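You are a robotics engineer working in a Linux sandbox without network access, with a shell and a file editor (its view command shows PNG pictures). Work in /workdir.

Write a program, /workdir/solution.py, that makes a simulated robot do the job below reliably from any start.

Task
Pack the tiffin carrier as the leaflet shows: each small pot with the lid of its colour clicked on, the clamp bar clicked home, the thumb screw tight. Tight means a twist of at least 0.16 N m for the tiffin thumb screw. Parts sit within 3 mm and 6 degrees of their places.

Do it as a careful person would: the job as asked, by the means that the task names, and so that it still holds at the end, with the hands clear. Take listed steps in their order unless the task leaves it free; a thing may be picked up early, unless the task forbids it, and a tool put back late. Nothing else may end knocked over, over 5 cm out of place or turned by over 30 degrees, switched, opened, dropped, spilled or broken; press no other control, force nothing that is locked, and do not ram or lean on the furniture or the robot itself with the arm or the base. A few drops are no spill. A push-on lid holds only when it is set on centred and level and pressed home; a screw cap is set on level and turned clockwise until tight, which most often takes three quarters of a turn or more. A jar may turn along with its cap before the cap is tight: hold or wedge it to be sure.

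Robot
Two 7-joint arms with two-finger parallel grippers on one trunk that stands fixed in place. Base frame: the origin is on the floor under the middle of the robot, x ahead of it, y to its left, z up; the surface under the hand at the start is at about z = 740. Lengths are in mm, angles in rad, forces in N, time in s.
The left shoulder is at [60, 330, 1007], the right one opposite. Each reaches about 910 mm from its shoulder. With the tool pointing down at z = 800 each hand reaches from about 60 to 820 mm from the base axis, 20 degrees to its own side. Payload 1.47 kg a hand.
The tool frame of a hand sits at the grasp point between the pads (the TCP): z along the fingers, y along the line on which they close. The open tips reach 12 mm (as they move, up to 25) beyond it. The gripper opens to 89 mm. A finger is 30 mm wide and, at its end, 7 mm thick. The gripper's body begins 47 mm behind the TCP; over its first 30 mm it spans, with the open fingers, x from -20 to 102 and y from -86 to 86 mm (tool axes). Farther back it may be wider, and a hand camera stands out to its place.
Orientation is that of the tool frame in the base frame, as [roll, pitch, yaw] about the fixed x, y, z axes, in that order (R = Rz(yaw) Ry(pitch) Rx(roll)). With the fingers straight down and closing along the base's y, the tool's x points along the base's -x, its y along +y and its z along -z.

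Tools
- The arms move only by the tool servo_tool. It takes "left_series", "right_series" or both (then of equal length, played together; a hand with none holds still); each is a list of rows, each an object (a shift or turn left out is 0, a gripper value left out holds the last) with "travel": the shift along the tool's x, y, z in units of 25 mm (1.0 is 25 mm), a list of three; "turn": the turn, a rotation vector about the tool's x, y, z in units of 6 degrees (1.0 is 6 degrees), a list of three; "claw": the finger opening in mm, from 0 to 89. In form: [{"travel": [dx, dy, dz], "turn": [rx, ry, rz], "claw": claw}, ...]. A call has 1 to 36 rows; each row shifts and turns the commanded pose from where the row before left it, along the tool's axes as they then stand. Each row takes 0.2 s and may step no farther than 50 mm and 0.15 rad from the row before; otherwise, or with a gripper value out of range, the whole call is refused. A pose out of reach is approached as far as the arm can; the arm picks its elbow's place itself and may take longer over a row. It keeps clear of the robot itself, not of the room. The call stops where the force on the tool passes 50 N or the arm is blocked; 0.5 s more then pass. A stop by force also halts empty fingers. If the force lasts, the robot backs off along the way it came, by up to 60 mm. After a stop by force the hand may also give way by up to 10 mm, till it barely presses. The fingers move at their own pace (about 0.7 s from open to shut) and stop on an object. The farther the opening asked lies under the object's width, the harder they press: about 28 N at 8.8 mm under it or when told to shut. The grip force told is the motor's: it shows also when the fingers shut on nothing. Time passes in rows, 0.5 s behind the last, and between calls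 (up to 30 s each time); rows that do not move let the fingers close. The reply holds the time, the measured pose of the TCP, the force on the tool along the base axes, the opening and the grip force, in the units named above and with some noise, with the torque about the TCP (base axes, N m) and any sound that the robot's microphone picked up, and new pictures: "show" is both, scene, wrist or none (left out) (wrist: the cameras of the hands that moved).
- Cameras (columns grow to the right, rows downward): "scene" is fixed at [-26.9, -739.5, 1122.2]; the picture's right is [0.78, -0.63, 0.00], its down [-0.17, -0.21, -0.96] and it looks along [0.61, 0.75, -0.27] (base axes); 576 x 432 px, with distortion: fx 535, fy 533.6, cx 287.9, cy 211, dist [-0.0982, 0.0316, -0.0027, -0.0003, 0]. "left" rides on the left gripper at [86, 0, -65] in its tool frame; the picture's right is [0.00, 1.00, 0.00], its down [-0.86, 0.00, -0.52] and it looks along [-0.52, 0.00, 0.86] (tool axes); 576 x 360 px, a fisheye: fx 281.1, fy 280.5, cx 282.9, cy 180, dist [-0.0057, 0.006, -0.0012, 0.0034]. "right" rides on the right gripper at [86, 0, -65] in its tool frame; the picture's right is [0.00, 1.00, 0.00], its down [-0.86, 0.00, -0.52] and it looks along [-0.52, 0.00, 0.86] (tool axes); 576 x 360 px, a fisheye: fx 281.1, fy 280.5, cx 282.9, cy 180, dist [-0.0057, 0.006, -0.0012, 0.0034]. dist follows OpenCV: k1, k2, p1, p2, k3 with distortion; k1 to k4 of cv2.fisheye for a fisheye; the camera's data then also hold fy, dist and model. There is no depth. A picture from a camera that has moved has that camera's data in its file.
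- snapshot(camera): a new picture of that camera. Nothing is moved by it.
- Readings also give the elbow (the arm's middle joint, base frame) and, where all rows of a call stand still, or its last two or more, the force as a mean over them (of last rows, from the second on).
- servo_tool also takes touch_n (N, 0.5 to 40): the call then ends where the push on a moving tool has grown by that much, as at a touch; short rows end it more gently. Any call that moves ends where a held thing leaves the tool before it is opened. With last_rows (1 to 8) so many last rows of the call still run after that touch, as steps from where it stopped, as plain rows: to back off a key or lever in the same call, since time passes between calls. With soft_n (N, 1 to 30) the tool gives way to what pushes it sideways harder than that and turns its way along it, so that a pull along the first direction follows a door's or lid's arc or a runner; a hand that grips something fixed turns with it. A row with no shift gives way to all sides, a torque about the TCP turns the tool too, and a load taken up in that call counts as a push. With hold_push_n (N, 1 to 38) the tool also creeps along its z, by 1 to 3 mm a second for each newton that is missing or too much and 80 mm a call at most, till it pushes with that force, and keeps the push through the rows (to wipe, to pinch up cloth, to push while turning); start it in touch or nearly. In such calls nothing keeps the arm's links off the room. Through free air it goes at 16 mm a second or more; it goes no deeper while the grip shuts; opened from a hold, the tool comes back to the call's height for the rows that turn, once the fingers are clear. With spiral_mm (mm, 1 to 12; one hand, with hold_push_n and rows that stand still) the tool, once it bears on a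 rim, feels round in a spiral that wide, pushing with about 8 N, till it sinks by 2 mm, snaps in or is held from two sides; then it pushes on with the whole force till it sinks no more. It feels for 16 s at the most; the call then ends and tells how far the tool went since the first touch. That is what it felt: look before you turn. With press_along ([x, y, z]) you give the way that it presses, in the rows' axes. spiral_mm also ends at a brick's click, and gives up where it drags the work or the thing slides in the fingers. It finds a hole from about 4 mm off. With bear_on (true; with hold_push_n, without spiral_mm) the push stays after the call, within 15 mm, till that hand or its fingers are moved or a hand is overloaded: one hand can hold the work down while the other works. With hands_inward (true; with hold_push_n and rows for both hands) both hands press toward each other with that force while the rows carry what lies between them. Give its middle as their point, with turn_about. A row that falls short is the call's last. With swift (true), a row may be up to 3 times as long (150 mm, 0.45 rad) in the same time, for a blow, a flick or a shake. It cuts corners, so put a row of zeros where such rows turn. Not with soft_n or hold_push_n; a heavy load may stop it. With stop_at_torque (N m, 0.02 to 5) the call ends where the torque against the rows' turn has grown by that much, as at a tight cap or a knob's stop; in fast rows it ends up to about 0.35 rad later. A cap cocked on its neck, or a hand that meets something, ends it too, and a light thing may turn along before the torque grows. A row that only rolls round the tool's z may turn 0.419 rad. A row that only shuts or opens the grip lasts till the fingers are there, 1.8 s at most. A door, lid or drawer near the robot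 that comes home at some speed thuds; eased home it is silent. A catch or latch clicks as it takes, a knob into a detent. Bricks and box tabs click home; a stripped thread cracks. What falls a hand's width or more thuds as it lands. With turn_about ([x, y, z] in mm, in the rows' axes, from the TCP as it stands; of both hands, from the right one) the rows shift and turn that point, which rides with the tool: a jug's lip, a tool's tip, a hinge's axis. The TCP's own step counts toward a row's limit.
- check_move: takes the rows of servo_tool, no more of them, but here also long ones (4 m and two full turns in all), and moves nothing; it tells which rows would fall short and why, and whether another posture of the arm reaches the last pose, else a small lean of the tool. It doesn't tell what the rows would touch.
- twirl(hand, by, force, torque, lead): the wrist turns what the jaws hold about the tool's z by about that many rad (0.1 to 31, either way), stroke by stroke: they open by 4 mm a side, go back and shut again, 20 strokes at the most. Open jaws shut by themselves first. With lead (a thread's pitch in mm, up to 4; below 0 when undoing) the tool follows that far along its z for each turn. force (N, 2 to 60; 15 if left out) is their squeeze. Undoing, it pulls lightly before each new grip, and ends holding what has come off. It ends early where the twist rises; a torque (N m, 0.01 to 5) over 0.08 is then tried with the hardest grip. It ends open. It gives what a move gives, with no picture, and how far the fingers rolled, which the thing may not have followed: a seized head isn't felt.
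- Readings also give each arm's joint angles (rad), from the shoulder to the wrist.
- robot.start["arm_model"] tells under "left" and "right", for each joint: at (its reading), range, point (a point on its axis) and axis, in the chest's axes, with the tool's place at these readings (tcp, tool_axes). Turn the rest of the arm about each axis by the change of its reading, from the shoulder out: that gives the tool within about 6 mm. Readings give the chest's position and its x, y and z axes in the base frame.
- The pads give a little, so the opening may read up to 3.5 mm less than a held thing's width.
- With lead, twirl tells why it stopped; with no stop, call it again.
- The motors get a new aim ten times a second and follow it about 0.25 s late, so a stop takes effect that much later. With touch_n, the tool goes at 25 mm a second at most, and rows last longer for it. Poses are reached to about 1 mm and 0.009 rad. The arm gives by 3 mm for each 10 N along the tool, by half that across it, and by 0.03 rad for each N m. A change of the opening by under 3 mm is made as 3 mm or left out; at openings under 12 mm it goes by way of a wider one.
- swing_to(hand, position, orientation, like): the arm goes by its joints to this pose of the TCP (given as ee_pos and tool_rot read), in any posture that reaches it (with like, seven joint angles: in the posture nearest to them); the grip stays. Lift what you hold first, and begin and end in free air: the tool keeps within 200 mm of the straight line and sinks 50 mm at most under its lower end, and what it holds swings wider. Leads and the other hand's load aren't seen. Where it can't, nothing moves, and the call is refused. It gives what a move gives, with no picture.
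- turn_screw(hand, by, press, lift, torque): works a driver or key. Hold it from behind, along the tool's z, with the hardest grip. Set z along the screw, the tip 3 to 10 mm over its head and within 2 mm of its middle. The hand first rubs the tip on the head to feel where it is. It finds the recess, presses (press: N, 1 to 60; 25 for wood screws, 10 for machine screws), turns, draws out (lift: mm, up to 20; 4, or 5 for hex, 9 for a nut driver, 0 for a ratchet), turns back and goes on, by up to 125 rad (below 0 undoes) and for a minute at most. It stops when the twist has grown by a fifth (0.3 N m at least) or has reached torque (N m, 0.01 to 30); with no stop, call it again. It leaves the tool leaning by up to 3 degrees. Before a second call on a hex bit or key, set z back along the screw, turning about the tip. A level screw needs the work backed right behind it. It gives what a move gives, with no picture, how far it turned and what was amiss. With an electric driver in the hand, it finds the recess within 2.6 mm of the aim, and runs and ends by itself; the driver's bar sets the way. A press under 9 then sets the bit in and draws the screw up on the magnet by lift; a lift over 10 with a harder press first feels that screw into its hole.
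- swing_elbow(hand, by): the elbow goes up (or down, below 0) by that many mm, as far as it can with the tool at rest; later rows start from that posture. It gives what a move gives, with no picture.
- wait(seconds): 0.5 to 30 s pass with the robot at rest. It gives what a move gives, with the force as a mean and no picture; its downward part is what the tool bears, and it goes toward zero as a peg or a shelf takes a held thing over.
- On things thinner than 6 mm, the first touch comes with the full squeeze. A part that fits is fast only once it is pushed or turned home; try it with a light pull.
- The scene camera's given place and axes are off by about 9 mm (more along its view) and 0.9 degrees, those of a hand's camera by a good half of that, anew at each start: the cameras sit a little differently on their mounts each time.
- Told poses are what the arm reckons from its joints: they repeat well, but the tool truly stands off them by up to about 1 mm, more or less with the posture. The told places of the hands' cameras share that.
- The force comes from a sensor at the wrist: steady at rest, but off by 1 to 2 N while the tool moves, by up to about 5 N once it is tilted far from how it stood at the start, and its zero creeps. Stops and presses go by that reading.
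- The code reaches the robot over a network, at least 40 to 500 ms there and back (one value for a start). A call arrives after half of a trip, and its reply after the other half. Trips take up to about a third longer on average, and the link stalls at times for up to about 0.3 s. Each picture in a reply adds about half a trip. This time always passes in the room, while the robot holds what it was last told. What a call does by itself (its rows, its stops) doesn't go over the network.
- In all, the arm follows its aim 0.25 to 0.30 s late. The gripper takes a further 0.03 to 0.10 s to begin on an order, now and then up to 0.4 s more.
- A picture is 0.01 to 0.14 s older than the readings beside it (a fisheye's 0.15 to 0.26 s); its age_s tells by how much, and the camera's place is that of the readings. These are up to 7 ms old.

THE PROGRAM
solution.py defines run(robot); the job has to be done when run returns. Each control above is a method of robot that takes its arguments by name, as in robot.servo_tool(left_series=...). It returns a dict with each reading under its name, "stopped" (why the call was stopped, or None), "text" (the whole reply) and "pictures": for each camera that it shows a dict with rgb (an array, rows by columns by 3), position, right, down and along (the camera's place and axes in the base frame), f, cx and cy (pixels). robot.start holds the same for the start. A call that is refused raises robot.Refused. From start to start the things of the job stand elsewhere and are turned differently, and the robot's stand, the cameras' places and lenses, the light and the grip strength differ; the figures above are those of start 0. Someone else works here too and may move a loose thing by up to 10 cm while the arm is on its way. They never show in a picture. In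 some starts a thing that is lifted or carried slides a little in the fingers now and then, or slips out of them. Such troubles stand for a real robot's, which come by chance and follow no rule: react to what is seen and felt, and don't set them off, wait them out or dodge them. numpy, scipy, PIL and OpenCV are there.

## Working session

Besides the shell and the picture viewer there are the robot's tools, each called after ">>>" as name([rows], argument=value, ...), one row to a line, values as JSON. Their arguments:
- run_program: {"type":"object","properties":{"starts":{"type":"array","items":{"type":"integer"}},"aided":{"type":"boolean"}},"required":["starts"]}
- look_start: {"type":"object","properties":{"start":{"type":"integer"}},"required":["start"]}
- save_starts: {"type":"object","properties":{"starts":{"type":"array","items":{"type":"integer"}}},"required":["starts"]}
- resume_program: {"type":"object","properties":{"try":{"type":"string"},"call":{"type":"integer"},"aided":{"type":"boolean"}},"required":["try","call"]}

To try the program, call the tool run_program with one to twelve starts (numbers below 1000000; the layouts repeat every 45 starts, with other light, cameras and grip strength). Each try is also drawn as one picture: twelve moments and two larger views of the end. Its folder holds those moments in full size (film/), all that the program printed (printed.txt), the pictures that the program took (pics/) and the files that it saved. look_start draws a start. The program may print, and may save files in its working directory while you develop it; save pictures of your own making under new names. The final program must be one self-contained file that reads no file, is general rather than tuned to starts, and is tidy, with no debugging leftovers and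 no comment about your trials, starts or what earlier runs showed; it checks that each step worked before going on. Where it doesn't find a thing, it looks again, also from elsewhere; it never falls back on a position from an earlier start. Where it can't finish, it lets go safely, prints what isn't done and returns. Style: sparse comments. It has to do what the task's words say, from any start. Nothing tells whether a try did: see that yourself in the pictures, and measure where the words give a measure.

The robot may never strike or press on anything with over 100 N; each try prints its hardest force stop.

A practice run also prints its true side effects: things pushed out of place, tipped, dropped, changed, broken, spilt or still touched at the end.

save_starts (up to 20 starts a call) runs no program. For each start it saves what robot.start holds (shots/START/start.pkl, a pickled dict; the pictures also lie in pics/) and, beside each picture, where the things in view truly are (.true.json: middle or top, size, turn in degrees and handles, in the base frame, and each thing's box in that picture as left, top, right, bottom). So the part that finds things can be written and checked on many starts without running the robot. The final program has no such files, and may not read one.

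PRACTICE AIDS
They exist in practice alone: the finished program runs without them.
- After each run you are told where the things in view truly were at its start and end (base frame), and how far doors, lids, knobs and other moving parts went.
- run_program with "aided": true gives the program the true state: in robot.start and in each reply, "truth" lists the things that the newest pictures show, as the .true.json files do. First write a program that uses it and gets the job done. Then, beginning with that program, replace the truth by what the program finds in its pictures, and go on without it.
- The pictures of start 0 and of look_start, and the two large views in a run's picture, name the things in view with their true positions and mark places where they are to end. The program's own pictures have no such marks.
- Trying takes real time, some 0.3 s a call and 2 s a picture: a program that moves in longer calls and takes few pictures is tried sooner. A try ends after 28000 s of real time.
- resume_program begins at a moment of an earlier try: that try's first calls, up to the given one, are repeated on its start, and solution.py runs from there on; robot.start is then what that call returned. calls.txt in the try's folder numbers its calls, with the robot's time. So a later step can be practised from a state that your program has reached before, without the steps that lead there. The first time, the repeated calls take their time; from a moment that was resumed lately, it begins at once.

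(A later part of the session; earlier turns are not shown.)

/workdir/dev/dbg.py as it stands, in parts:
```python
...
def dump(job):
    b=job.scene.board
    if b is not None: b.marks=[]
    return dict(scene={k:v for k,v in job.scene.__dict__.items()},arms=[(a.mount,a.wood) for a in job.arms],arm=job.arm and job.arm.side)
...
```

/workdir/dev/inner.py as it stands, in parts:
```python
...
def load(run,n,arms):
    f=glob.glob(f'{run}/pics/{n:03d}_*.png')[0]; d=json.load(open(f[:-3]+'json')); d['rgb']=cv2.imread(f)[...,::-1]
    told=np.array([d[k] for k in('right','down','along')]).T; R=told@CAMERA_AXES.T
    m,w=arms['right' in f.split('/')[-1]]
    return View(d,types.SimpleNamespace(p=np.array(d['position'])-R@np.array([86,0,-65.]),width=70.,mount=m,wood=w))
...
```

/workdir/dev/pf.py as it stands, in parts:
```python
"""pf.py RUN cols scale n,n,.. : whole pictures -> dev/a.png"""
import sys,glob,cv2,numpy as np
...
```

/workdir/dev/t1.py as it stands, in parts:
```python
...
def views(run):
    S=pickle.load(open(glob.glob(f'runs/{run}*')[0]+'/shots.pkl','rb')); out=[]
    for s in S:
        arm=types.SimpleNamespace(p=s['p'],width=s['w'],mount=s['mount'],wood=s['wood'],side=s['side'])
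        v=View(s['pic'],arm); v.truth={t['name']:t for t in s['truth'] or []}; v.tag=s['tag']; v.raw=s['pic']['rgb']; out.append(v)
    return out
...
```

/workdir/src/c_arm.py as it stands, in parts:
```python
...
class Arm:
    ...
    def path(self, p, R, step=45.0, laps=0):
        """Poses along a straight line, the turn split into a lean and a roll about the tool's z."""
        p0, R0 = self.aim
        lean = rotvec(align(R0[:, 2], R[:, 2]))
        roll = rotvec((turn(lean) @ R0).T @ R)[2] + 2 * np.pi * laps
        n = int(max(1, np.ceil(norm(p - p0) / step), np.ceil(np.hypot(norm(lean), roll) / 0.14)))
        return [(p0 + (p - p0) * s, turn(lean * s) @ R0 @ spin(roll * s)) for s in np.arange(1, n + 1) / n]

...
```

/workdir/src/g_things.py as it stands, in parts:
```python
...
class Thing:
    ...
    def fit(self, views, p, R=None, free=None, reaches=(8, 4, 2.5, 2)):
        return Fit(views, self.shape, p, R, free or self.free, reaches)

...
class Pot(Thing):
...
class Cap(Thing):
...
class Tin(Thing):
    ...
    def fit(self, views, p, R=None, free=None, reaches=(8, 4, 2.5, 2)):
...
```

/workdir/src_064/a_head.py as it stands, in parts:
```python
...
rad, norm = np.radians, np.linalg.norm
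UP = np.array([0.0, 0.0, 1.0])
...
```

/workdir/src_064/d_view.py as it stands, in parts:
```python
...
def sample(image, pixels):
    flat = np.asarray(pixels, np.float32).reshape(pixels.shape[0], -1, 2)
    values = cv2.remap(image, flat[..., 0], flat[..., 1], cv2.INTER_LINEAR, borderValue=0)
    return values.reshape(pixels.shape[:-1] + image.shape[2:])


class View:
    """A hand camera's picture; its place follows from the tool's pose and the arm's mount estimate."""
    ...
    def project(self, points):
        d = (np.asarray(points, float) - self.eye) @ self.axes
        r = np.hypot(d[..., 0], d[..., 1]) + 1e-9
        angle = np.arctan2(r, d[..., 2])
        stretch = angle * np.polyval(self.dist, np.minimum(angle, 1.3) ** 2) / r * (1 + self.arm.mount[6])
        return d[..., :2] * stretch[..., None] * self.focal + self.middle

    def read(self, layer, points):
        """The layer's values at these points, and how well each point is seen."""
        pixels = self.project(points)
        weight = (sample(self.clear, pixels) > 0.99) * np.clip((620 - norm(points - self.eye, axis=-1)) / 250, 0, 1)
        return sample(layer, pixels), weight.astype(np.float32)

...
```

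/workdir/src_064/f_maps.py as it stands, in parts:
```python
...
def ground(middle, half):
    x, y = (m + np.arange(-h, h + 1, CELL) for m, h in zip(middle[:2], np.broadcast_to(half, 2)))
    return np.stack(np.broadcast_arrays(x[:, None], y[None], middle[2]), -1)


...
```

```bash
cd /workdir; awk '/^STEP 1/,/^DONE 2/' runs/065_start86/log.txt | grep -v "^      fit\|  shot" | cut -c1-210 | head -120; grep "flipped\|turned\|LOOK" runs/065_start86/log.txt
```

```text
STEP 1 flip clamp bar
  c48 l servo n3  p [ 450.8  -11.1 1074.6] yaw 90 lean 0 F [ 0.   0.7 -0.6] T0.00 w 88.8 0.0 q7 -0.7 E175,312,1280  
  c49 l swing n0 {'position': [310, 390, 1090], 'orientation': [3.141592653589793, 0, 0], 'like': [-0.2, -0.5, 0.0, 2.15, 0.0, 1.5, 0.0]} p [ 309.5  389.8 1089.8] yaw 180 lean 0 F [ 0.3  0.3 -0.6] T-0.01 w 88.8
     grasp clamp bar [ 485.5 -355.1  790. ] yaw 90 lean 0 True 21.9 room 7.1
  c50 r servo n12  p [ 485.4 -353.8 1009.7] yaw 90 lean 0 F [0.4 0.  0. ] T0.00 w 33.5 0.1 q7 1.4 E64,-306,1304  
  c51 r servo n1 {'show': 'wrist'} p [ 484.9 -353.7 1009.9] yaw 90 lean 0 F [ 0.  -0.1 -0.2] T-0.01 w 33.5 0.1 q7 1.4 E63,-304,1304  
    take clamp bar [ 485.9 -354.9  762. ] err [0.9 0.1 0. ] dyaw 0.1 tilt 0/0 sc 0.95 n 324
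     grasp clamp bar [ 485.9 -354.9  790. ] yaw 90 lean 0 True 21.9 room 7.6
  c52 r servo n3  p [ 485.1 -353.7  885.9] yaw 90 lean 0 F [ 0.  -0.1  0.5] T-0.01 w 33.5 0.0 q7 1.5 E102,-327,1302  
  c53 r servo n1 {'show': 'wrist'} p [ 484.6 -354.   885.6] yaw 90 lean 0 F [ 0.2 -0.1 -0.3] T-0.01 w 33.5 0.1 q7 1.5 E101,-327,1302  
    take clamp bar [ 485.7 -354.9  762. ] err [0.7 0.1 0. ] dyaw -0.1 tilt 0/0 sc 0.93 n 648
     grasp clamp bar [ 485.7 -354.9  790. ] yaw 90 lean 0 True 21.9 room 7.4
  c54 r servo n2  p [ 484.9 -355.3  827.5] yaw 90 lean 0 F [-0.1  0.6  0.1] T0.00 w 33.5 0.0 q7 1.6 E135,-347,1294  
  c55 r servo n1 {'show': 'wrist'} p [ 485.  -354.8  827.3] yaw 90 lean 0 F [ 0.2  0.  -0.3] T0.00 w 33.5 0.0 q7 1.6 E136,-346,1294  
    take clamp bar [ 485.4 -355.   762. ] err [0.4 0.  0. ] dyaw -0.0 tilt 0/0 sc 0.81 n 648
     grasp clamp bar [ 485.4 -355.   790. ] yaw 90 lean 0 True 21.9 room 7.2
  c56 r servo n3 {'touch_n': 8} p [ 485.5 -355.6  813.8] yaw 90 lean 0 F [ 0.2 -0.2 -0.4] T0.00 w 33.5 0.2 q7 1.6 E145,-352,1290  
  c57 r servo n8 {'touch_n': 5} p [ 485.7 -355.5  789.3] yaw 90 lean 0 F [ 0.3 -0.3 -0.3] T-0.01 w 33.5 0.0 q7 1.6 E162,-360,1284  
  c58 r servo n1  p [ 485.6 -355.4  789.4] yaw 90 lean 0 F [ 0.5  0.  -0.2] T0.00 w 33.5 0.2 q7 1.6 E162,-360,1284  
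  c59 r servo n1  p [ 485.6 -355.5  789.4] yaw 90 lean 0 F [ 0.4 -0.3 -0.1] T0.00 w 33.5 0.1 q7 1.6 E162,-360,1284  
  c60 r servo n1  p [ 485.3 -355.3  790.3] yaw 90 lean 0 F [ 0.5 -0.2 -0.3] T0.00 w 33.5 0.1 q7 1.6 E161,-359,1286  
  c61 r servo n1  p [ 485.3 -355.3  790.4] yaw 90 lean 0 F [ 0.3  0.1 -0.2] T0.00 w 22.0 28.2 q7 1.6 E160,-359,1286  
  c62 r servo n4  p [ 484.7 -354.8  815.1] yaw 90 lean 0 F [ 0.4  0.  -1.3] T0.00 w 22.0 27.4 q7 1.6 E143,-349,1292  
    lifted clamp bar by [-0.7  0.5 24.7] inward [-27.8  24.3]
  c63 r servo n7  p [ 484.2 -353.8 1009.8] yaw 90 lean 0 F [ 0.2  0.  -1.5] T0.00 w 22.0 27.9 q7 1.4 E62,-303,1303  
  c64 r servo n23  p [ 399.4  -89.4 1088.4] yaw -90 lean 0 F [ 0.1  0.  -1.2] T-0.01 w 22.0 28.3 q7 -1.0 E37,-311,1303  
  c65 r servo n12  p [ 400.1  -90.1 1090.7] yaw -90 lean 90 F [-2.9 -0.5  0.3] T-0.44 w 22.0 28.2 q7 -2.3 E32,-349,1303  
  c66 r servo n1 {'show': 'wrist'} p [ 399.9  -90.  1090.6] yaw -90 lean 90 F [-2.9 -0.7  0.4] T-0.44 w 22.0 28.2 q7 -2.3 E32,-349,1303  
    hold clamp bar [ 0.1 -0.  12.4] ax [-0.1  0.3] [ 399.8  -77.6 1090.7] err [-0.1 -0.6  0.7] dyaw -0.2 tilt 90/90
  c67 l servo n16  p [ 401.5  110.3 1054.8] yaw 90 lean 90 F [ 0.1 -0.1  1. ] T0.05 w 28.8 0.1 q7 -2.4 E54,376,1301  
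  c68 l servo n6  p [ 399.7   -4.6 1054.9] yaw 90 lean 90 F [-0.5  0.3  0.9] T0.12 w 28.8 0.0 q7 -2.4 E74,349,1304  
  c69 l servo n5 {'touch_n': 8} p [ 398.7  -25.  1055.6] yaw 90 lean 90 F [-0.4  0.7  1. ] T0.10 w 28.8 0.1 q7 -2.4 E80,342,1304  
  c70 l servo n9 {'touch_n': 5} p [ 399.3  -49.3 1054.9] yaw 90 lean 90 F [-0.6  0.4  0.9] T0.13 w 28.8 0.0 q7 -2.4 E87,331,1302  
  c71 l servo n1  p [ 399.5  -49.1 1054.7] yaw 90 lean 90 F [-0.4 -0.1  1.1] T0.28 w 18.0 27.9 q7 -2.4 E87,331,1302  
  c72 r servo n1  p [ 399.9  -90.  1090.7] yaw -90 lean 90 F [-2.4 -0.6  1.3] T-0.36 w 36.5 0.0 q7 -2.3 E32,-349,1303  
  c73 r servo n12  p [ 399.4 -210.6 1090.3] yaw -90 lean 90 F [-2.5 -0.2  1.2] T-0.38 w 36.5 0.1 q7 -2.3 E48,-353,1304  
  c74 r swing n0 {'position': [310, -390, 1090], 'orientation': [3.141592653589793, 0, 0], 'like': [-0.2, -0.5, 0.0, 2.15, 0.0, 1.5, 0.0]} p [ 309.8 -389.9 1090.2] yaw -180 lean 0 F [ 0.   0.5 -0.7] T0.00 w 36.
    turned True [36.   0.1 28.5] [-0. -0. -1.]
  !! set_aside
  c75 l servo n1  p [ 399.4  -49.4 1059.9] yaw 90 lean 90 F [-0.5  0.2 -0.1] T0.11 w 18.0 27.5 q7 -2.4 E84,333,1304  
  c76 l servo n19  p [ 396.    82.8 1060.4] yaw -150 lean 0 F [-0.5  0.3 -1.4] T0.01 w 18.0 27.7 q7 1.1 E43,326,1304  
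  c77 l servo n5  p [ 392.4  213.1 1059.7] yaw -150 lean 0 F [-0.6  0.3 -1. ] T0.00 w 18.0 27.7 q7 0.9 E-9,352,1296  
  c78 l servo n2  p [ 393.3  212.8 1016.9] yaw -150 lean 0 F [-0.6  0.3 -1.4] T0.01 w 18.0 27.8 q7 0.8 E-8,351,1296  
  c79 l servo n4  p [393.4 213.2 851. ] yaw -150 lean 0 F [-0.2  0.5 -1.3] T0.00 w 18.0 28.4 q7 0.8 E53,330,1305  
  c80 l servo n21 {'touch_n': 4.5} p [393.3 213.  812.4] yaw -150 lean 0 F [-0.6  0.3 -0.6] T0.03 w 18.0 27.8 q7 0.9 E84,320,1304 stopped in row 16 (left hand): the force on the tool changed by as much as was a
    lower False want [424.8 231.2 752. ] got [424.6 230.9 783.9]
  c81 l servo n7  p [ 393.5  213.3 1016.7] yaw -150 lean 0 F [-0.3  0.3 -1.5] T0.00 w 18.0 27.9 q7 0.8 E-9,348,1296  
  c82 l servo n13  p [ 251.6 -135.7 1017.5] yaw 150 lean 0 F [-0.3  0.6 -1.4] T0.00 w 18.0 28.0 q7 0.7 E101,261,1293  
  c83 l servo n4  p [ 250.3 -135.1  850.8] yaw 150 lean 0 F [-0.5  0.4 -1.1] T0.00 w 18.0 27.5 q7 0.8 E140,227,1274  
  c84 l servo n21 {'touch_n': 4.5} p [ 249.6 -134.8  789. ] yaw 150 lean 0 F [-0.4  0.3 -1.5] T0.01 w 18.0 27.9 q7 0.9 E162,203,1256  
  c85 l servo n23 {'touch_n': 3} p [ 250.5 -134.5  779.3] yaw 150 lean 0 F [-0.1  1.   0.2] T0.02 w 18.0 27.7 q7 0.9 E165,199,1253 stopped in row 17 (left hand): the force on the tool changed by as much as was 
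    lower True want [ 281.4 -153.   752. ] got [ 281.7 -152.6  750.8]
  c86 l servo n1  p [ 250.2 -134.6  779.2] yaw 150 lean 1 F [ 0.1  0.5 -0.2] T0.00 w 30.5 0.0 q7 0.9 E164,198,1252  
  c87 l servo n5  p [ 250.  -134.6  824.2] yaw 150 lean 1 F [-0.1  0.5 -0.8] T0.00 w 30.5 0.1 q7 0.8 E149,215,1267  
    flipped clamp bar [ 281.7 -152.6  752. ] err [ 0.7 -0.6  0. ] dyaw -0.0 tilt 0/180
DONE 1 call 87 87s [ 281.7 -152.6  752. ] err [ 0.7 -0.6  0. ] dyaw -0.0 tilt 0/180
  c88 l servo n16  p [ 248.9 -135.2 1010.1] yaw 150 lean 1 F [-0.3  0.3 -0.7] T0.01 w 30.5 0.2 q7 0.7 E102,260,1293  
STEP 2 flip pickle pot lid
  c89 l servo n3  p [ 248.  -136.5 1075.2] yaw 150 lean 1 F [-0.3  0.4 -0.8] T0.01 w 30.5 0.0 q7 0.7 E101,260,1292  
  c90 l swing n0 {'position': [310, 390, 1090], 'orientation': [3.141592653589793, 0, 0], 'like': [-0.2, -0.5, 0.0, 2.15, 0.0, 1.5, 0.0]} p [ 310.5  389.2 1090.5] yaw 180 lean 0 F [-0.4  0.5 -0.9] T0.01 w 30.5 
     grasp pickle pot lid [ 316.6 -370.1  778.6] yaw 140 lean 0 True 39.5 room 11.3
  c91 r servo n5  p [ 316.9 -370.  1009.9] yaw 140 lean 0 F [ 0.1  0.1 -0.2] T-0.01 w 51.2 0.1 q7 0.4 E-95,-261,1252  
  c92 r servo n1 {'show': 'wrist'} p [ 316.9 -370.4 1009.4] yaw 140 lean 0 F [ 0.2 -0.1 -0.3] T-0.01 w 51.2 0.1 q7 0.4 E-95,-259,1251  
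    take pickle pot lid [ 316.5 -370.8  763.6] err [ 0.5 -0.8 -0.2] dyaw 0.0 tilt 180/0 sc 0.81 n 72
     grasp pickle pot lid [ 316.5 -370.8  778.6] yaw 140 lean 0 True 39.5 room 11.3
  c93 r servo n4  p [ 316.4 -370.1  873.8] yaw 140 lean 0 F [ 0.1 -0.1 -0.1] T0.00 w 51.2 0.0 q7 0.4 E-63,-274,1271  
  c94 r servo n1 {'show': 'wrist'} p [ 316.5 -369.9  873.7] yaw 140 lean 0 F [ 0.   0.  -0.1] T0.00 w 51.2 0.1 q7 0.4 E-63,-274,1271  
    take pickle pot lid [ 316.4 -370.6  763.6] err [ 0.4 -0.6 -0.2] dyaw 0.0 tilt 180/0 sc 0.74 n 144
     grasp pickle pot lid [ 316.4 -370.6  778.6] yaw 140 lean 0 True 39.5 room 11.3
  c95 r servo n2  p [ 316.6 -370.   816.5] yaw 140 lean 0 F [ 0.1  0.4 -0.3] T0.01 w 51.2 0.1 q7 0.4 E-15,-290,1292  
  c96 r servo n1 {'show': 'wrist'} p [ 316.2 -370.2  816.5] yaw 140 lean 0 F [ 0.1  0.1 -0.5] T-0.01 w 51.2 0.0 q7 0.4 E-17,-289,1292  
    take pickle pot lid [ 316.3 -370.7  763.6] err [ 0.3 -0.7 -0.2] dyaw 0.0 tilt 180/0 sc 0.71 n 144
     grasp pickle pot lid [ 316.3 -370.7  778.6] yaw 140 lean 0 True 39.5 room 11.3
  c97 r servo n3 {'touch_n': 8} p [ 316.5 -370.2  802.5] yaw 140 lean 0 F [ 0.   0.  -0.4] T0.00 w 51.2 0.1 q7 0.4 E0,-295,1295  
  c98 r servo n8 {'touch_n': 5} p [ 316.4 -370.2  778.5] yaw 140 lean 0 F [ 0.1 -0.1 -0.1] T-0.01 w 51.2 0.1 q7 0.4 E31,-304,1301  
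  c99 r servo n1  p [ 316.3 -370.2  778.4] yaw 140 lean 0 F [ 0.2  0.  -0.2] T0.00 w 39.2 16.1 q7 0.4 E31,-304,1301  
  c100 r servo n4  p [ 316.1 -370.   803.2] yaw 140 lean 0 F [ 0.1  0.1 -0.6] T-0.01 w 39.2 16.3 q7 0.4 E-1,-294,1296  
    lifted pickle pot lid by [ 0.   0.5 24.8] inward [0. 0.]
  c101 r servo n7  p [ 315.3 -369.7 1009.5] yaw 140 lean 0 F [ 0.  -0.2 -0.6] T0.00 w 39.2 16.4 q7 0.4 E-96,-260,1250  
  c102 r servo n17  p [ 399.5  -89.4 1090.5] yaw -90 lean 1 F [ 0.  -0.1 -0.3] T0.00 w 39.2 16.1 q7 -1.0 E39,-321,1304  
  c103 r servo n12  p [ 399.7  -90.4 1089.5] yaw -90 lean 90 F [-2.9 -0.7  0.7] T-0.43 w 39.2 16.8 q7 -2.3 E31,-367,1301  
  c104 r servo n1 {'show': 'wrist'} p [ 399.9  -90.4 1089.5] yaw -90 lean 90 F [-2.8 -0.6  1.2] T-0.42 w 39.2 16.4 q7 -2.3 E30,-367,1301  
    hold pickle pot lid [ 0.7  0.1 26.4] ax [0.1 0.1] [ 400.   -64.  1090.2] err [1.  0.2 0.2] dyaw 0.0 tilt 90/90
  c105 l servo n12  p [ 399.6  100.6 1088.5] yaw -180 lean 90 F [-0.5  0.9  0.7] T0.12 w 51.2 0.0 q7 -0.7 E29,351,1301  
  c106 l servo n6  p [ 398.9  -16.2 1090.4] yaw -48 lean 90 F [-0.7  0.6  0.7] T0.15 w 51.2 0.0 q7 -0.7 E51,336,1304  
  c107 l servo n5 {'touch_n': 8} p [ 399.7  -36.7 1090.4] yaw -66 lean 90 F [-0.7  0.8  1. ] T0.14 w 51.2 0.1 q7 -0.7 E58,331,1305  
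  c108 l servo n8 {'touch_n': 5} p [ 399.4  -61.1 1090.2] yaw -96 lean 90 F [-0.8  0.9  1.2] T0.16 w 51.2 0.2 q7 -0.8 E66,326,1304  
  c109 l servo n1  p [ 399.6  -60.8 1090.4] yaw -48 lean 90 F [-0.8  1.   1.1] T0.16 w 51.2 0.1 q7 -0.8 E66,326,1304  
  c110 l servo n1  p [ 399.6  -60.7 1090. ] yaw -48 lean 90 F [-0.7  1.   1. ] T0.19 w 39.2 16.7 q7 -0.8 E66,326,1304  
  c111 r servo n1  p [ 399.9  -90.5 1090.3] yaw -90 lean 90 F [-2.9 -0.6  1.2] T-0.43 w 53.5 0.1 q7 -2.3 E30,-367,1301  
  c112 r servo n13  p [ 399.3 -211.9 1089.9] yaw -90 lean 90 F [-2.8 -0.9  1.1] T-0.43 w 53.5 0.0 q7 -2.3 E42,-367,1302  
  c113 r swing n0 {'position': [310, -390, 1090], 'orientation': [3.141592653589793, 0, 0], 'like': [-0.2, -0.5, 0.0, 2.15, 0.0, 1.5, 0.0]} p [ 309.7 -389.7 1090.4] yaw -180 lean 0 F [-0.1 -0.1 -0.5] T0.00 w 53
    turned True [0.4 0.  3.3] [-0.  0.  1.]
  !! set_aside
  c114 l servo n14  p [ 413.    84.6 1060.4] yaw -120 lean 0 F [-0.9  0.7 -0.4] T0.02 w 39.2 16.2 q7 1.6 E50,310,1304  
  c115 l servo n5  p [ 424.3  230.7 1059.6] yaw -120 lean 0 F [-0.6  0.6 -0.6] T0.01 w 39.2 16.6 q7 1.2 E5,321,1300  
  c116 l servo n2  p [ 425.   230.5 1012.3] yaw -120 lean 0 F [-0.9  0.2 -0.2] T0.01 w 39.2 16.4 q7 1.2 E8,320,1300  
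  c117 l servo n4  p [424.9 230.5 836.9] yaw -120 lean 0 F [-0.4  0.5 -0.8] T0.01 w 39.2 16.4 q7 1.3 E85,317,1303  
  c118 l servo n21 {'touch_n': 4.5} p [424.7 231.  776.1] yaw -120 lean 0 F [-0.7  0.6 -0.4] T0.01 w 39.2 16.5 q7 1.3 E137,316,1294  
  c119 l servo n24 {'touch_n': 3} p [424.6 231.  776.1] yaw -120 lean 0 F [-0.6  0.5 -0.6] T0.01 w 39.2 16.8 q7 1.3 E137,316,1294 stopped in row 4 (left hand): the force on the tool changed by as much as was as
  c120 l servo n24 {'touch_n': 5} p [424.6 231.  776.1] yaw -120 lean 0 F [-0.3  0.6 -0.1] T0.01 w 39.2 16.5 q7 1.3 E137,316,1294 stopped in row 4 (left hand): the force on the tool changed by as much as was as
    lower False want [424.8 231.2 763.6] got [424.8 231.4 772.8]
  c121 l servo n1  p [424.6 231.  776.1] yaw -120 lean 0 F [-0.7  0.5 -0.5] T0.01 w 51.2 0.0 q7 1.3 E137,316,1294  
  c122 l servo n5  p [424.3 230.7 820.8] yaw -120 lean 0 F [-0.9  0.7 -0.9] T0.00 w 51.2 0.0 q7 1.3 E96,316,1302  
    flipped pickle pot lid [424.8 231.4 763.6] err [-0.2  1.4 -0.2] dyaw 0.0 tilt 180/180
DONE 2 call 122 69s [424.8 231.4 763.6] err [-0.2  1.4 -0.2] dyaw 0.0 tilt 180/180
STEP 10 look chutney pot
  c285 r servo n3  p [ 408.5 -154.5 1074.8] yaw -150 lean 0 F [ 0.1 -0.2  0.1] T0.00 w 46.0 0.0 q7 -0.2 E8,-304,1299  
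  c286 r swing n0 {'position': [310, -390, 1090], 'orientation': [3.141592653589793, 0, 0], 'like': [-0.2, -0.5, 0.0, 2.15, 0.0, 1.5, 0.0]} p [ 309.6 -390.6 1089.8] yaw 180 lean 0 F [ 0.1 -0.4  0.3] T-0.01 w 46
     grasp chutney pot [297.5  70.6 791.1] yaw 140 lean 0 True 34.0 room 11.9
  c287 l servo n8  p [ 296.8   70.2 1009.5] yaw 140 lean 0 F [-0.6  1.3 -1.1] T0.02 w 46.0 0.0 q7 -0.1 E-49,317,1283  
  c288 l servo n1 {'show': 'wrist'} p [ 296.7   70.2 1009.5] yaw 140 lean 0 F [-0.8  1.  -0.8] T0.03 w 46.0 0.0 q7 -0.1 E-49,317,1282  
  c289 l servo n3  p [296.9  70.3 886. ] yaw 140 lean 0 F [-0.7  0.6 -0.6] T0.02 w 46.0 0.1 q7 -0.1 E-9,306,1296  
  c290 l servo n1 {'show': 'wrist'} p [296.3  71.4 886.6] yaw 140 lean 0 F [-0.7  0.9 -0.5] T0.02 w 46.0 0.0 q7 -0.1 E-11,306,1295  
    LOOK chutney pot 95 54
  c291 l servo n2  p [296.6  71.3 828.8] yaw 140 lean 0 F [-1.   0.9 -0.9] T0.02 w 46.0 0.1 q7 -0.0 E37,296,1302  
  c292 l servo n1 {'show': 'wrist'} p [296.6  71.  829. ] yaw 140 lean 0 F [-1.1  0.9 -0.4] T0.03 w 46.0 0.1 q7 -0.0 E35,295,1302  
    LOOK chutney pot 38 55
DONE 10 call 292 9s [297.5  70.6 752. ] err [0.5 0.6 0. ] dyaw 0.0 tilt 0/180
  c293 l servo n16  p [ 296.2   72.  1009.9] yaw 140 lean 0 F [-0.9  0.8 -0.6] T0.01 w 46.0 0.1 q7 -0.1 E-52,318,1282  
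    turned True [36.   0.1 28.5] [-0. -0. -1.]
    flipped clamp bar [ 281.7 -152.6  752. ] err [ 0.7 -0.6  0. ] dyaw -0.0 tilt 0/180
    turned True [0.4 0.  3.3] [-0.  0.  1.]
    flipped pickle pot lid [424.8 231.4 763.6] err [-0.2  1.4 -0.2] dyaw 0.0 tilt 180/180
    turned True [ 0.5 -0.   3.7] [-0. -0.  1.]
    flipped chutney pot lid [282.    6.7 763.6] err [ 1.  -0.3 -0.2] dyaw 0.0 tilt 180/180
    turned True [ 0.4  0.  39.4] [-0.  0. -1.]
    flipped pickle pot [ 408.8 -152.5  752. ] err [ 0.8 -0.5  0. ] dyaw 0.0 tilt 0/180
    turned True [ 0.3  0.  39.6] [ 0.  0. -1.]
    flipped chutney pot [297.5  70.6 752. ] err [0.5 0.6 0. ] dyaw 0.0 tilt 0/180
    LOOK clamp bar 95 42
    LOOK clamp bar 38 43
    LOOK pickle pot lid 95 45
    LOOK pickle pot lid 38 46
    LOOK chutney pot lid 95 48
    LOOK chutney pot lid 38 49
    LOOK pickle pot 95 51
    LOOK pickle pot 38 52
    LOOK chutney pot 95 54
    LOOK chutney pot 38 55
```

View /workdir/runs/065_start86/film.png

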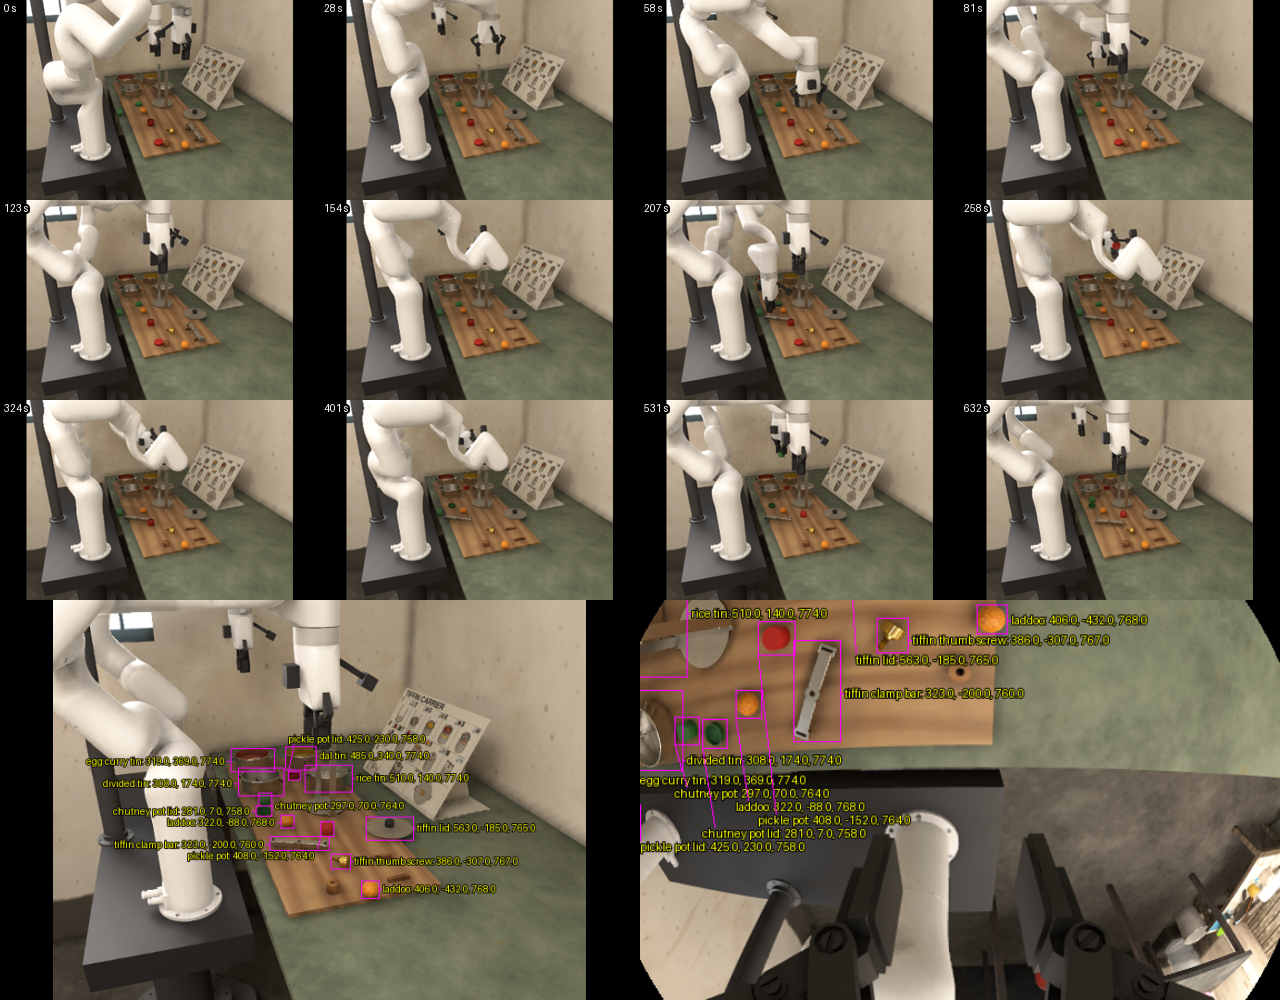

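```bash
cd /workdir && cat dev/t1.py; grep -n "clamp bar" runs/065_start86/log.txt | tail -8 | cut -c1-200; cat > dev/inv0.py <<'E'
from t1 import *
import pickle
from PIL import Image
V=views(sys.argv[1]); tiles=[]
for name in ('pickle pot lid','chutney pot lid','pickle pot','chutney pot'):
    row=[]
    for inv in (False,True):
        c=[]
        for k,v in enumerate(V):
            t=v.truth.get(name)
            if t and abs(t['tilt']-180*inv)<5 and t['centre'][2]<770:
                p=np.array(t['centre']); d=norm(v.eye-p); px=v.project(p)
                if sample(v.clear,px[None,None])[0,0]>0.9 and d<330: c.append((d,k,px))
        c=sorted(c,key=lambda x:x[0])[:3]
        for d,k,px in c:
            h=int(280*32/d); im=cv2.getRectSubPix(V[k].rgb,(2*h,2*h),tuple(map(float,px)))
            im=np.clip((cv2.resize(im,(220,220),interpolation=cv2.INTER_CUBIC).clip(0,255)/255)**0.7*255,0,255).astype(np.uint8)
            cv2.putText(im,f'{k} {d:.0f} {"inv" if inv else "up"}',(3,14),0,0.5,(255,255,0),1); row.append(im)
        while len(row)<3*(1+inv): row.append(np.zeros((220,220,3),np.uint8))
    tiles.append(np.hstack(row))
Image.fromarray(np.vstack(tiles)).save('dev/a.png')
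E
cd /workdir && PYTHONPATH=dev python3 dev/inv0.py 065_start86
```

```text
import sys; sys.path.insert(0,'dev')
from off import *
import types
def views(run):
    S=pickle.load(open(glob.glob(f'runs/{run}*')[0]+'/shots.pkl','rb')); out=[]
    for s in S:
        arm=types.SimpleNamespace(p=s['p'],width=s['w'],mount=s['mount'],wood=s['wood'],side=s['side'])
        v=View(s['pic'],arm); v.truth={t['name']:t for t in s['truth'] or []}; v.tag=s['tag']; v.raw=s['pic']['rgb']; out.append(v)
    return out
if __name__=='__main__':
  for run,tag,name,z in (('020','c70','rice tin',758.3),('020','c96','dal tin',798.3),('020','c121','egg curry tin',838.3),('025',-1,'dal tin',798.3)):
    V=views(run); v=V[-1] if tag==-1 else [v for v in V if v.tag==tag][0]
    t=v.truth[name]
    f=Fit([v],tin_shape,[447,90,z],spin(rad(-91)),'xyzabc',(6,3,2,2))
    print(name,t['centre'],t['tilt'],'fit',(f.p+f.R[:,2]*22).round(1),np.degrees(f.R[:2,2]).round(1),round(f.score,2),f.count)
118:     grasp clamp bar [ 485.4 -355.   790. ] yaw 90 lean 0 True 21.9 room 7.2
126:    lifted clamp bar by [-0.7  0.5 24.7] inward [-27.8  24.3]
135:    hold clamp bar [ 0.1 -0.  12.4] ax [-0.1  0.3] [ 399.8  -77.6 1090.7] err [-0.1 -0.6  0.7] dyaw -0.2 tilt 90/90
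161:    flipped clamp bar [ 281.7 -152.6  752. ] err [ 0.7 -0.6  0. ] dyaw -0.0 tilt 0/180
429:STEP 6 look clamp bar
432:     grasp clamp bar [ 281.7 -152.6  780. ] yaw 150 lean 0 True 21.9 room 10.4
439:    LOOK clamp bar 95 42
443:    LOOK clamp bar 38 43Traceback (most recent call last):
  File "/workdir/dev/inv0.py", line 1, in <module>
    from t1 import *
  File "/workdir/dev/t1.py", line 2, in <module>
    from off import *
  File "/workdir/dev/off.py", line 3, in <module>
    if f<'src/m': exec(open(f).read())
                  ~~~~^^^^^^^^^^^^^^^^
  File "<string>", line 7, in <module>
ModuleNotFoundError: No module named 'cv2'
```

View /workdir/dev/a.png

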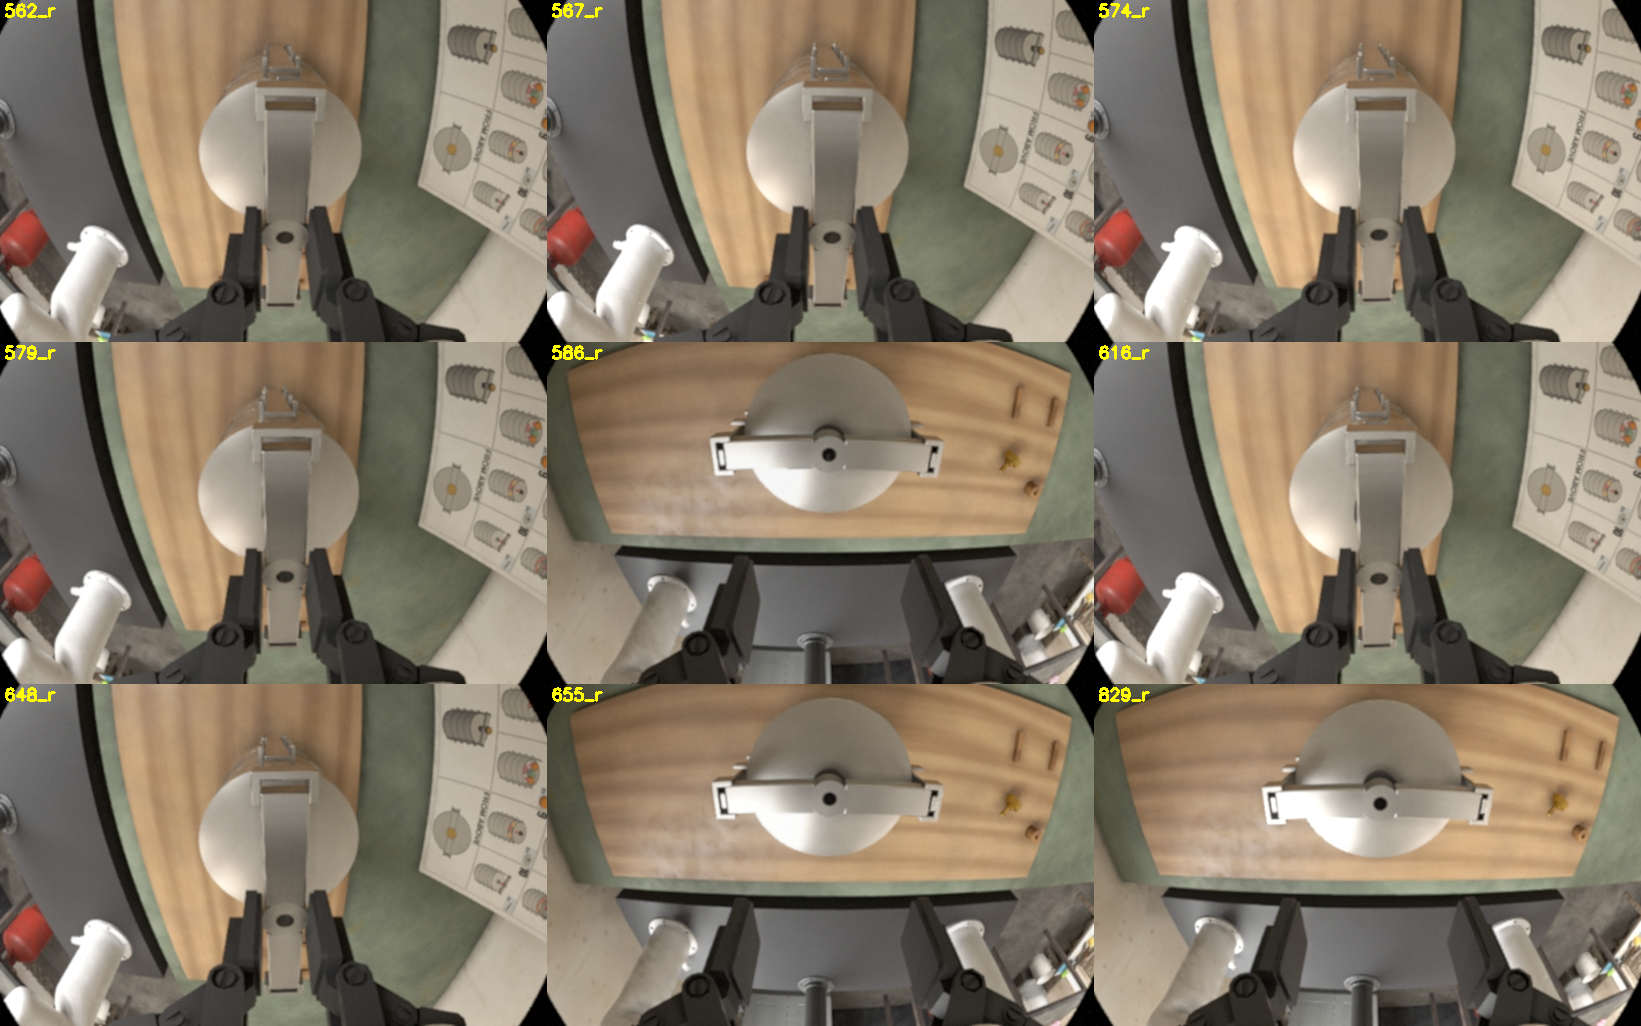

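```bash
cd /workdir && cat dev/off.py; python3 dev/inv0.py 065_start86; python3 - <<'E'
import sys; sys.path.insert(0,'dev')
from t1 import *
V=views('065_start86'); last=None
for k,v in enumerate(V):
    t=v.truth.get('tiffin clamp bar')
    if t and (last is None or norm(np.array(t['centre'])-last)>2): last=np.array(t['centre']); print(k,v.tag,last,t['yaw'],t['tilt'])
E
```

```text
import pickle,sys,types,glob,time
for f in sorted(glob.glob('src/*.py')):
    if f<'src/m': exec(open(f).read())
sys.path.insert(0,'dev'); from show import sheet
np.set_printoptions(precision=2,suppress=True,linewidth=200)
RUNS={int(p.split('start')[1]):p for p in glob.glob('runs/018_*')+glob.glob('runs/019_*')}
class FakeArm:
    def __init__(s,side): s.mount=np.zeros(7); s.wood=WOOD; s.side=side
def load(path):
    arms={s:FakeArm(s) for s in('left','right')}
    S=pickle.load(open(path+'/shots.pkl','rb')); V=[]; T={}
    for s in S:
        a=arms[s['side']]; a.p=s['p']; a.width=s['w']
        v=View(s['pic'],a); v.raw=s['pic']['rgb']; v.tag=s['tag']; v.truth=s.get('truth'); V.append(v)
        for t in s.get('truth') or []: T[(t['name'],tuple(t['centre']))]=t
    return V,list(T.values()),arms
def overlay(v,shape,R,p,k=3,marks=None,box=None):
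    cs=shape(R.T@(v.eye-p)); uv=np.vstack([v.project(p+c[0]@R.T) for c in cs])
    im=cv2.resize(v.raw,None,fx=k,fy=k,interpolation=cv2.INTER_CUBIC)
    for u in uv: cv2.circle(im,tuple(((u+.5)*k-.5).round().astype(int).tolist()),1,(0,255,255),-1)
    if box:
        c=((uv.min(0)+uv.max(0))/2*k).astype(int); im=np.pad(im,((box,box),(box,box),(0,0))); c=np.clip(c,0,[576*k,360*k])+box
        im=im[c[1]-box//2:c[1]+box//2,c[0]-box//2:c[0]+box//2]
    return im[::-1,::-1].copy()
0 c5 [ 485. -355.  770.] -90.0 0
21 c66 [ 400.  -69. 1090.] 117.0 90
22 c92 [ 281. -152.  760.] -30.0 180
43 c258 [ 323. -200.  760.] -27.0 180
```

View /workdir/dev/a.png

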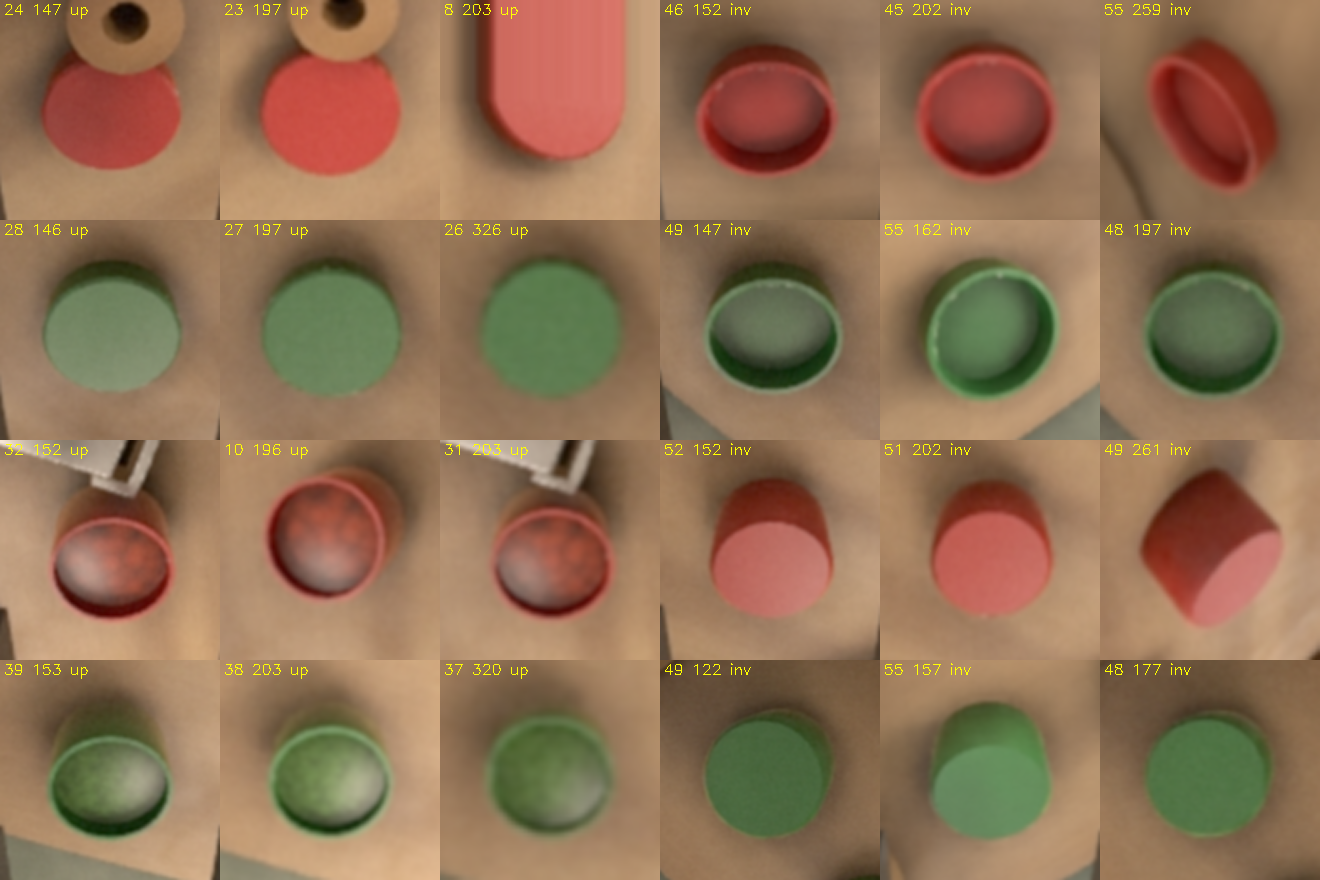

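```bash
cd /workdir && cat > dev/inv1.py <<'E'
from t1 import *
import re,multiprocessing as mp
def pat(view,p,r):
    disc = ground(np.zeros(3), 16).reshape(-1, 3); disc=disc[norm(disc, axis=1) < r+.1]; slopes=disc+UP
    light, weight = view.read(view.colour[..., 0], (p + disc)[None])
    return np.std(light[0] - slopes @ np.linalg.lstsq(slopes, light[0], rcond=None)[0])/(light.mean()+5), weight.min()
def one(run):
    out=[]
    try: V=views(run)
    except Exception as e: return out
    for name,T in (('pickle pot lid',Cap('','red')),('chutney pot lid',Cap('','green')),('pickle pot',Pot('','red')),('chutney pot',Pot('','green'))):
        for k,v in enumerate(V):
            t=v.truth.get(name)
            if not t or k<17 or min(t['tilt'],180-t['tilt'])>5 or t['centre'][2]>770: continue
            c=np.array(t['centre']); d=norm(v.eye-c)
            if d>340 or norm((v.p-c)[:2])>15 or v.width<40 and v.p[2]<1000 and d<100: continue
            f=T.fit([v],c-UP*T.height/2)
            if f.score<0.4: continue
            top=f.p+UP*T.height
            a,w=pat(v,top,T.radius-5); b,_=pat(v,top,10); e,_=pat(v,top,T.radius-4)
            if w>0.5: out.append((run,name,t['tilt']>90,d,a,b,e,k))
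    return out
runs=[r[5:] for r in sorted(glob.glob('runs/0[56]*')) if glob.glob(r+'/shots.pkl')]
with mp.Pool(4) as P: R=sum(P.map(one,runs),[])
pickle.dump(R,open('dev/inv1.pkl','wb'))
for name in ('pickle pot lid','chutney pot lid','pickle pot','chutney pot'):
    for inv in (False,True):
        for lo,hi in ((0,170),(170,240),(240,340)):
            a=np.array([r[4:7] for r in R if r[1]==name and r[2]==inv and lo<r[3]<=hi])
            if len(a): print(name.ljust(16),'inv' if inv else 'up ',lo,len(a),*[np.round(np.percentile(a[:,j],[0,5,50,95,100])*1000).astype(int) for j in range(3)])
E
nproc; timeout 550 python3 dev/inv1.py
```

```text
2
```

```bash
cd /workdir && ls runs/063_start163 runs/065_start86; python3 - <<'E'
import sys; sys.path.insert(0,'dev')
from t1 import *
V=views('065_start86'); v=V[24]; t=v.truth['pickle pot lid']; print(t); c=np.array(t['centre']); print(norm(v.eye-c),v.p,v.width)
T=Cap('','red'); f=T.fit([v],c-UP*T.height/2); print(f.score)
E
```

```text
runs/063_start163:
calls.txt
film
film.png
log.txt
pics
printed.txt
shots.pkl
solution.py
states.pkl

runs/065_start86:
calls.txt
film
film.png
log.txt
pics
printed.txt
shots.pkl
solution.py
states.pkl
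{'name': 'pickle pot lid', 'centre': [316.0, -370.0, 758.0], 'size': [40.0, 40.0, 12.0], 'yaw': 56.0, 'tilt': 0, 'foot_top_z': [752.0, 763.0]}
146.67355521094092 [ 316.2 -370.2  816.5] 51.2
0.7028734748769545
```

```bash
cd /workdir && ls -la dev/inv1.pkl; python3 - <<'E'
s=open('dev/inv1.py').read()
s=s.replace("""    try: V=views(run)
    except Exception as e: return out
""","""    cv2.setNumThreads(1)
    S=pickle.load(open(f'runs/{run}/shots.pkl','rb'))
""").replace("""        for k,v in enumerate(V):
            t=v.truth.get(name)
""","""        for k,s in enumerate(S):
            t={t['name']:t for t in s['truth'] or []}.get(name)
""").replace("""            c=np.array(t['centre']); d=norm(v.eye-c)
            if d>340 or norm((v.p-c)[:2])>15 or v.width<40 and v.p[2]<1000 and d<100: continue
""","""            c=np.array(t['centre'])
            if norm((s['p']-c)[:2])>15 or s['w']<42: continue
            v=View(s['pic'],types.SimpleNamespace(p=s['p'],width=s['w'],mount=s['mount'],wood=s['wood'],side=s['side'])); d=norm(v.eye-c)
""").replace("with mp.Pool(4) as P: R=sum(P.map(one,runs),[])","R=[]\nfor r in runs: R+=one(r)")
open('dev/inv1.py','w').write(s)
E
time timeout 300 python3 dev/inv1.py
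```

```text
pickle pot lid   up  0 54 [ 6  9 16 24 39] [ 5  6 11 19 21] [ 7  9 16 25 50]
pickle pot lid   up  170 52 [ 5  5  9 17 19] [ 4  5  8 15 17] [ 5  5  9 17 21]
pickle pot lid   up  240 50 [ 4  5  8 14 16] [ 4  4  7 13 16] [ 4  5  8 14 16]
pickle pot lid   inv 0 1 [195 195 195 195 195] [104 104 104 104 104] [205 205 205 205 205]
pickle pot lid   inv 170 1 [153 153 153 153 153] [82 82 82 82 82] [165 165 165 165 165]
pickle pot lid   inv 240 1 [105 105 105 105 105] [63 63 63 63 63] [112 112 112 112 112]
chutney pot lid  up  0 52 [ 6 10 17 31 45] [ 6  8 12 23 32] [ 6 11 18 33 47]
chutney pot lid  up  170 50 [ 5  6 10 17 18] [ 4  5 10 16 18] [ 6  6 11 17 19]
chutney pot lid  up  240 50 [ 5  5 10 16 24] [ 4  5  9 16 22] [ 4  5 11 16 24]
chutney pot lid  inv 0 1 [242 242 242 242 242] [141 141 141 141 141] [261 261 261 261 261]
chutney pot lid  inv 170 1 [180 180 180 180 180] [82 82 82 82 82] [198 198 198 198 198]
chutney pot lid  inv 240 1 [115 115 115 115 115] [70 70 70 70 70] [133 133 133 133 133]
pickle pot       up  0 48 [112 154 198 253 275] [ 81  89 135 182 201] [148 189 233 301 331]
pickle pot       up  170 56 [ 88 102 130 176 197] [ 59  70  97 127 144] [123 141 172 219 235]
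pickle pot       up  240 53 [ 69  74  94 110 134] [ 58  60  77  90 112] [ 83  89 110 135 146]
pickle pot       inv 0 1 [12 12 12 12 12] [9 9 9 9 9] [14 14 14 14 14]
pickle pot       inv 170 1 [9 9 9 9 9] [9 9 9 9 9] [10 10 10 10 10]
pickle pot       inv 240 1 [11 11 11 11 11] [11 11 11 11 11] [22 22 22 22 22]
chutney pot      up  0 55 [145 165 214 302 327] [ 90 106 145 217 253] [182 205 267 371 398]
chutney pot      up  170 58 [103 110 134 176 202] [ 68  77  97 127 149] [125 141 174 234 261]
chutney pot      up  240 58 [ 62  70  89 108 114] [48 55 69 83 90] [ 75  82 107 128 149]
chutney pot      inv 170 1 [6 6 6 6 6] [6 6 6 6 6] [7 7 7 7 7]
chutney pot      inv 240 1 [10 10 10 10 10] [8 8 8 8 8] [11 11 11 11 11]ls: cannot access 'dev/inv1.pkl': No such file or directory

real	0m14.372s
user	0m9.581s
sys	0m4.431s
```

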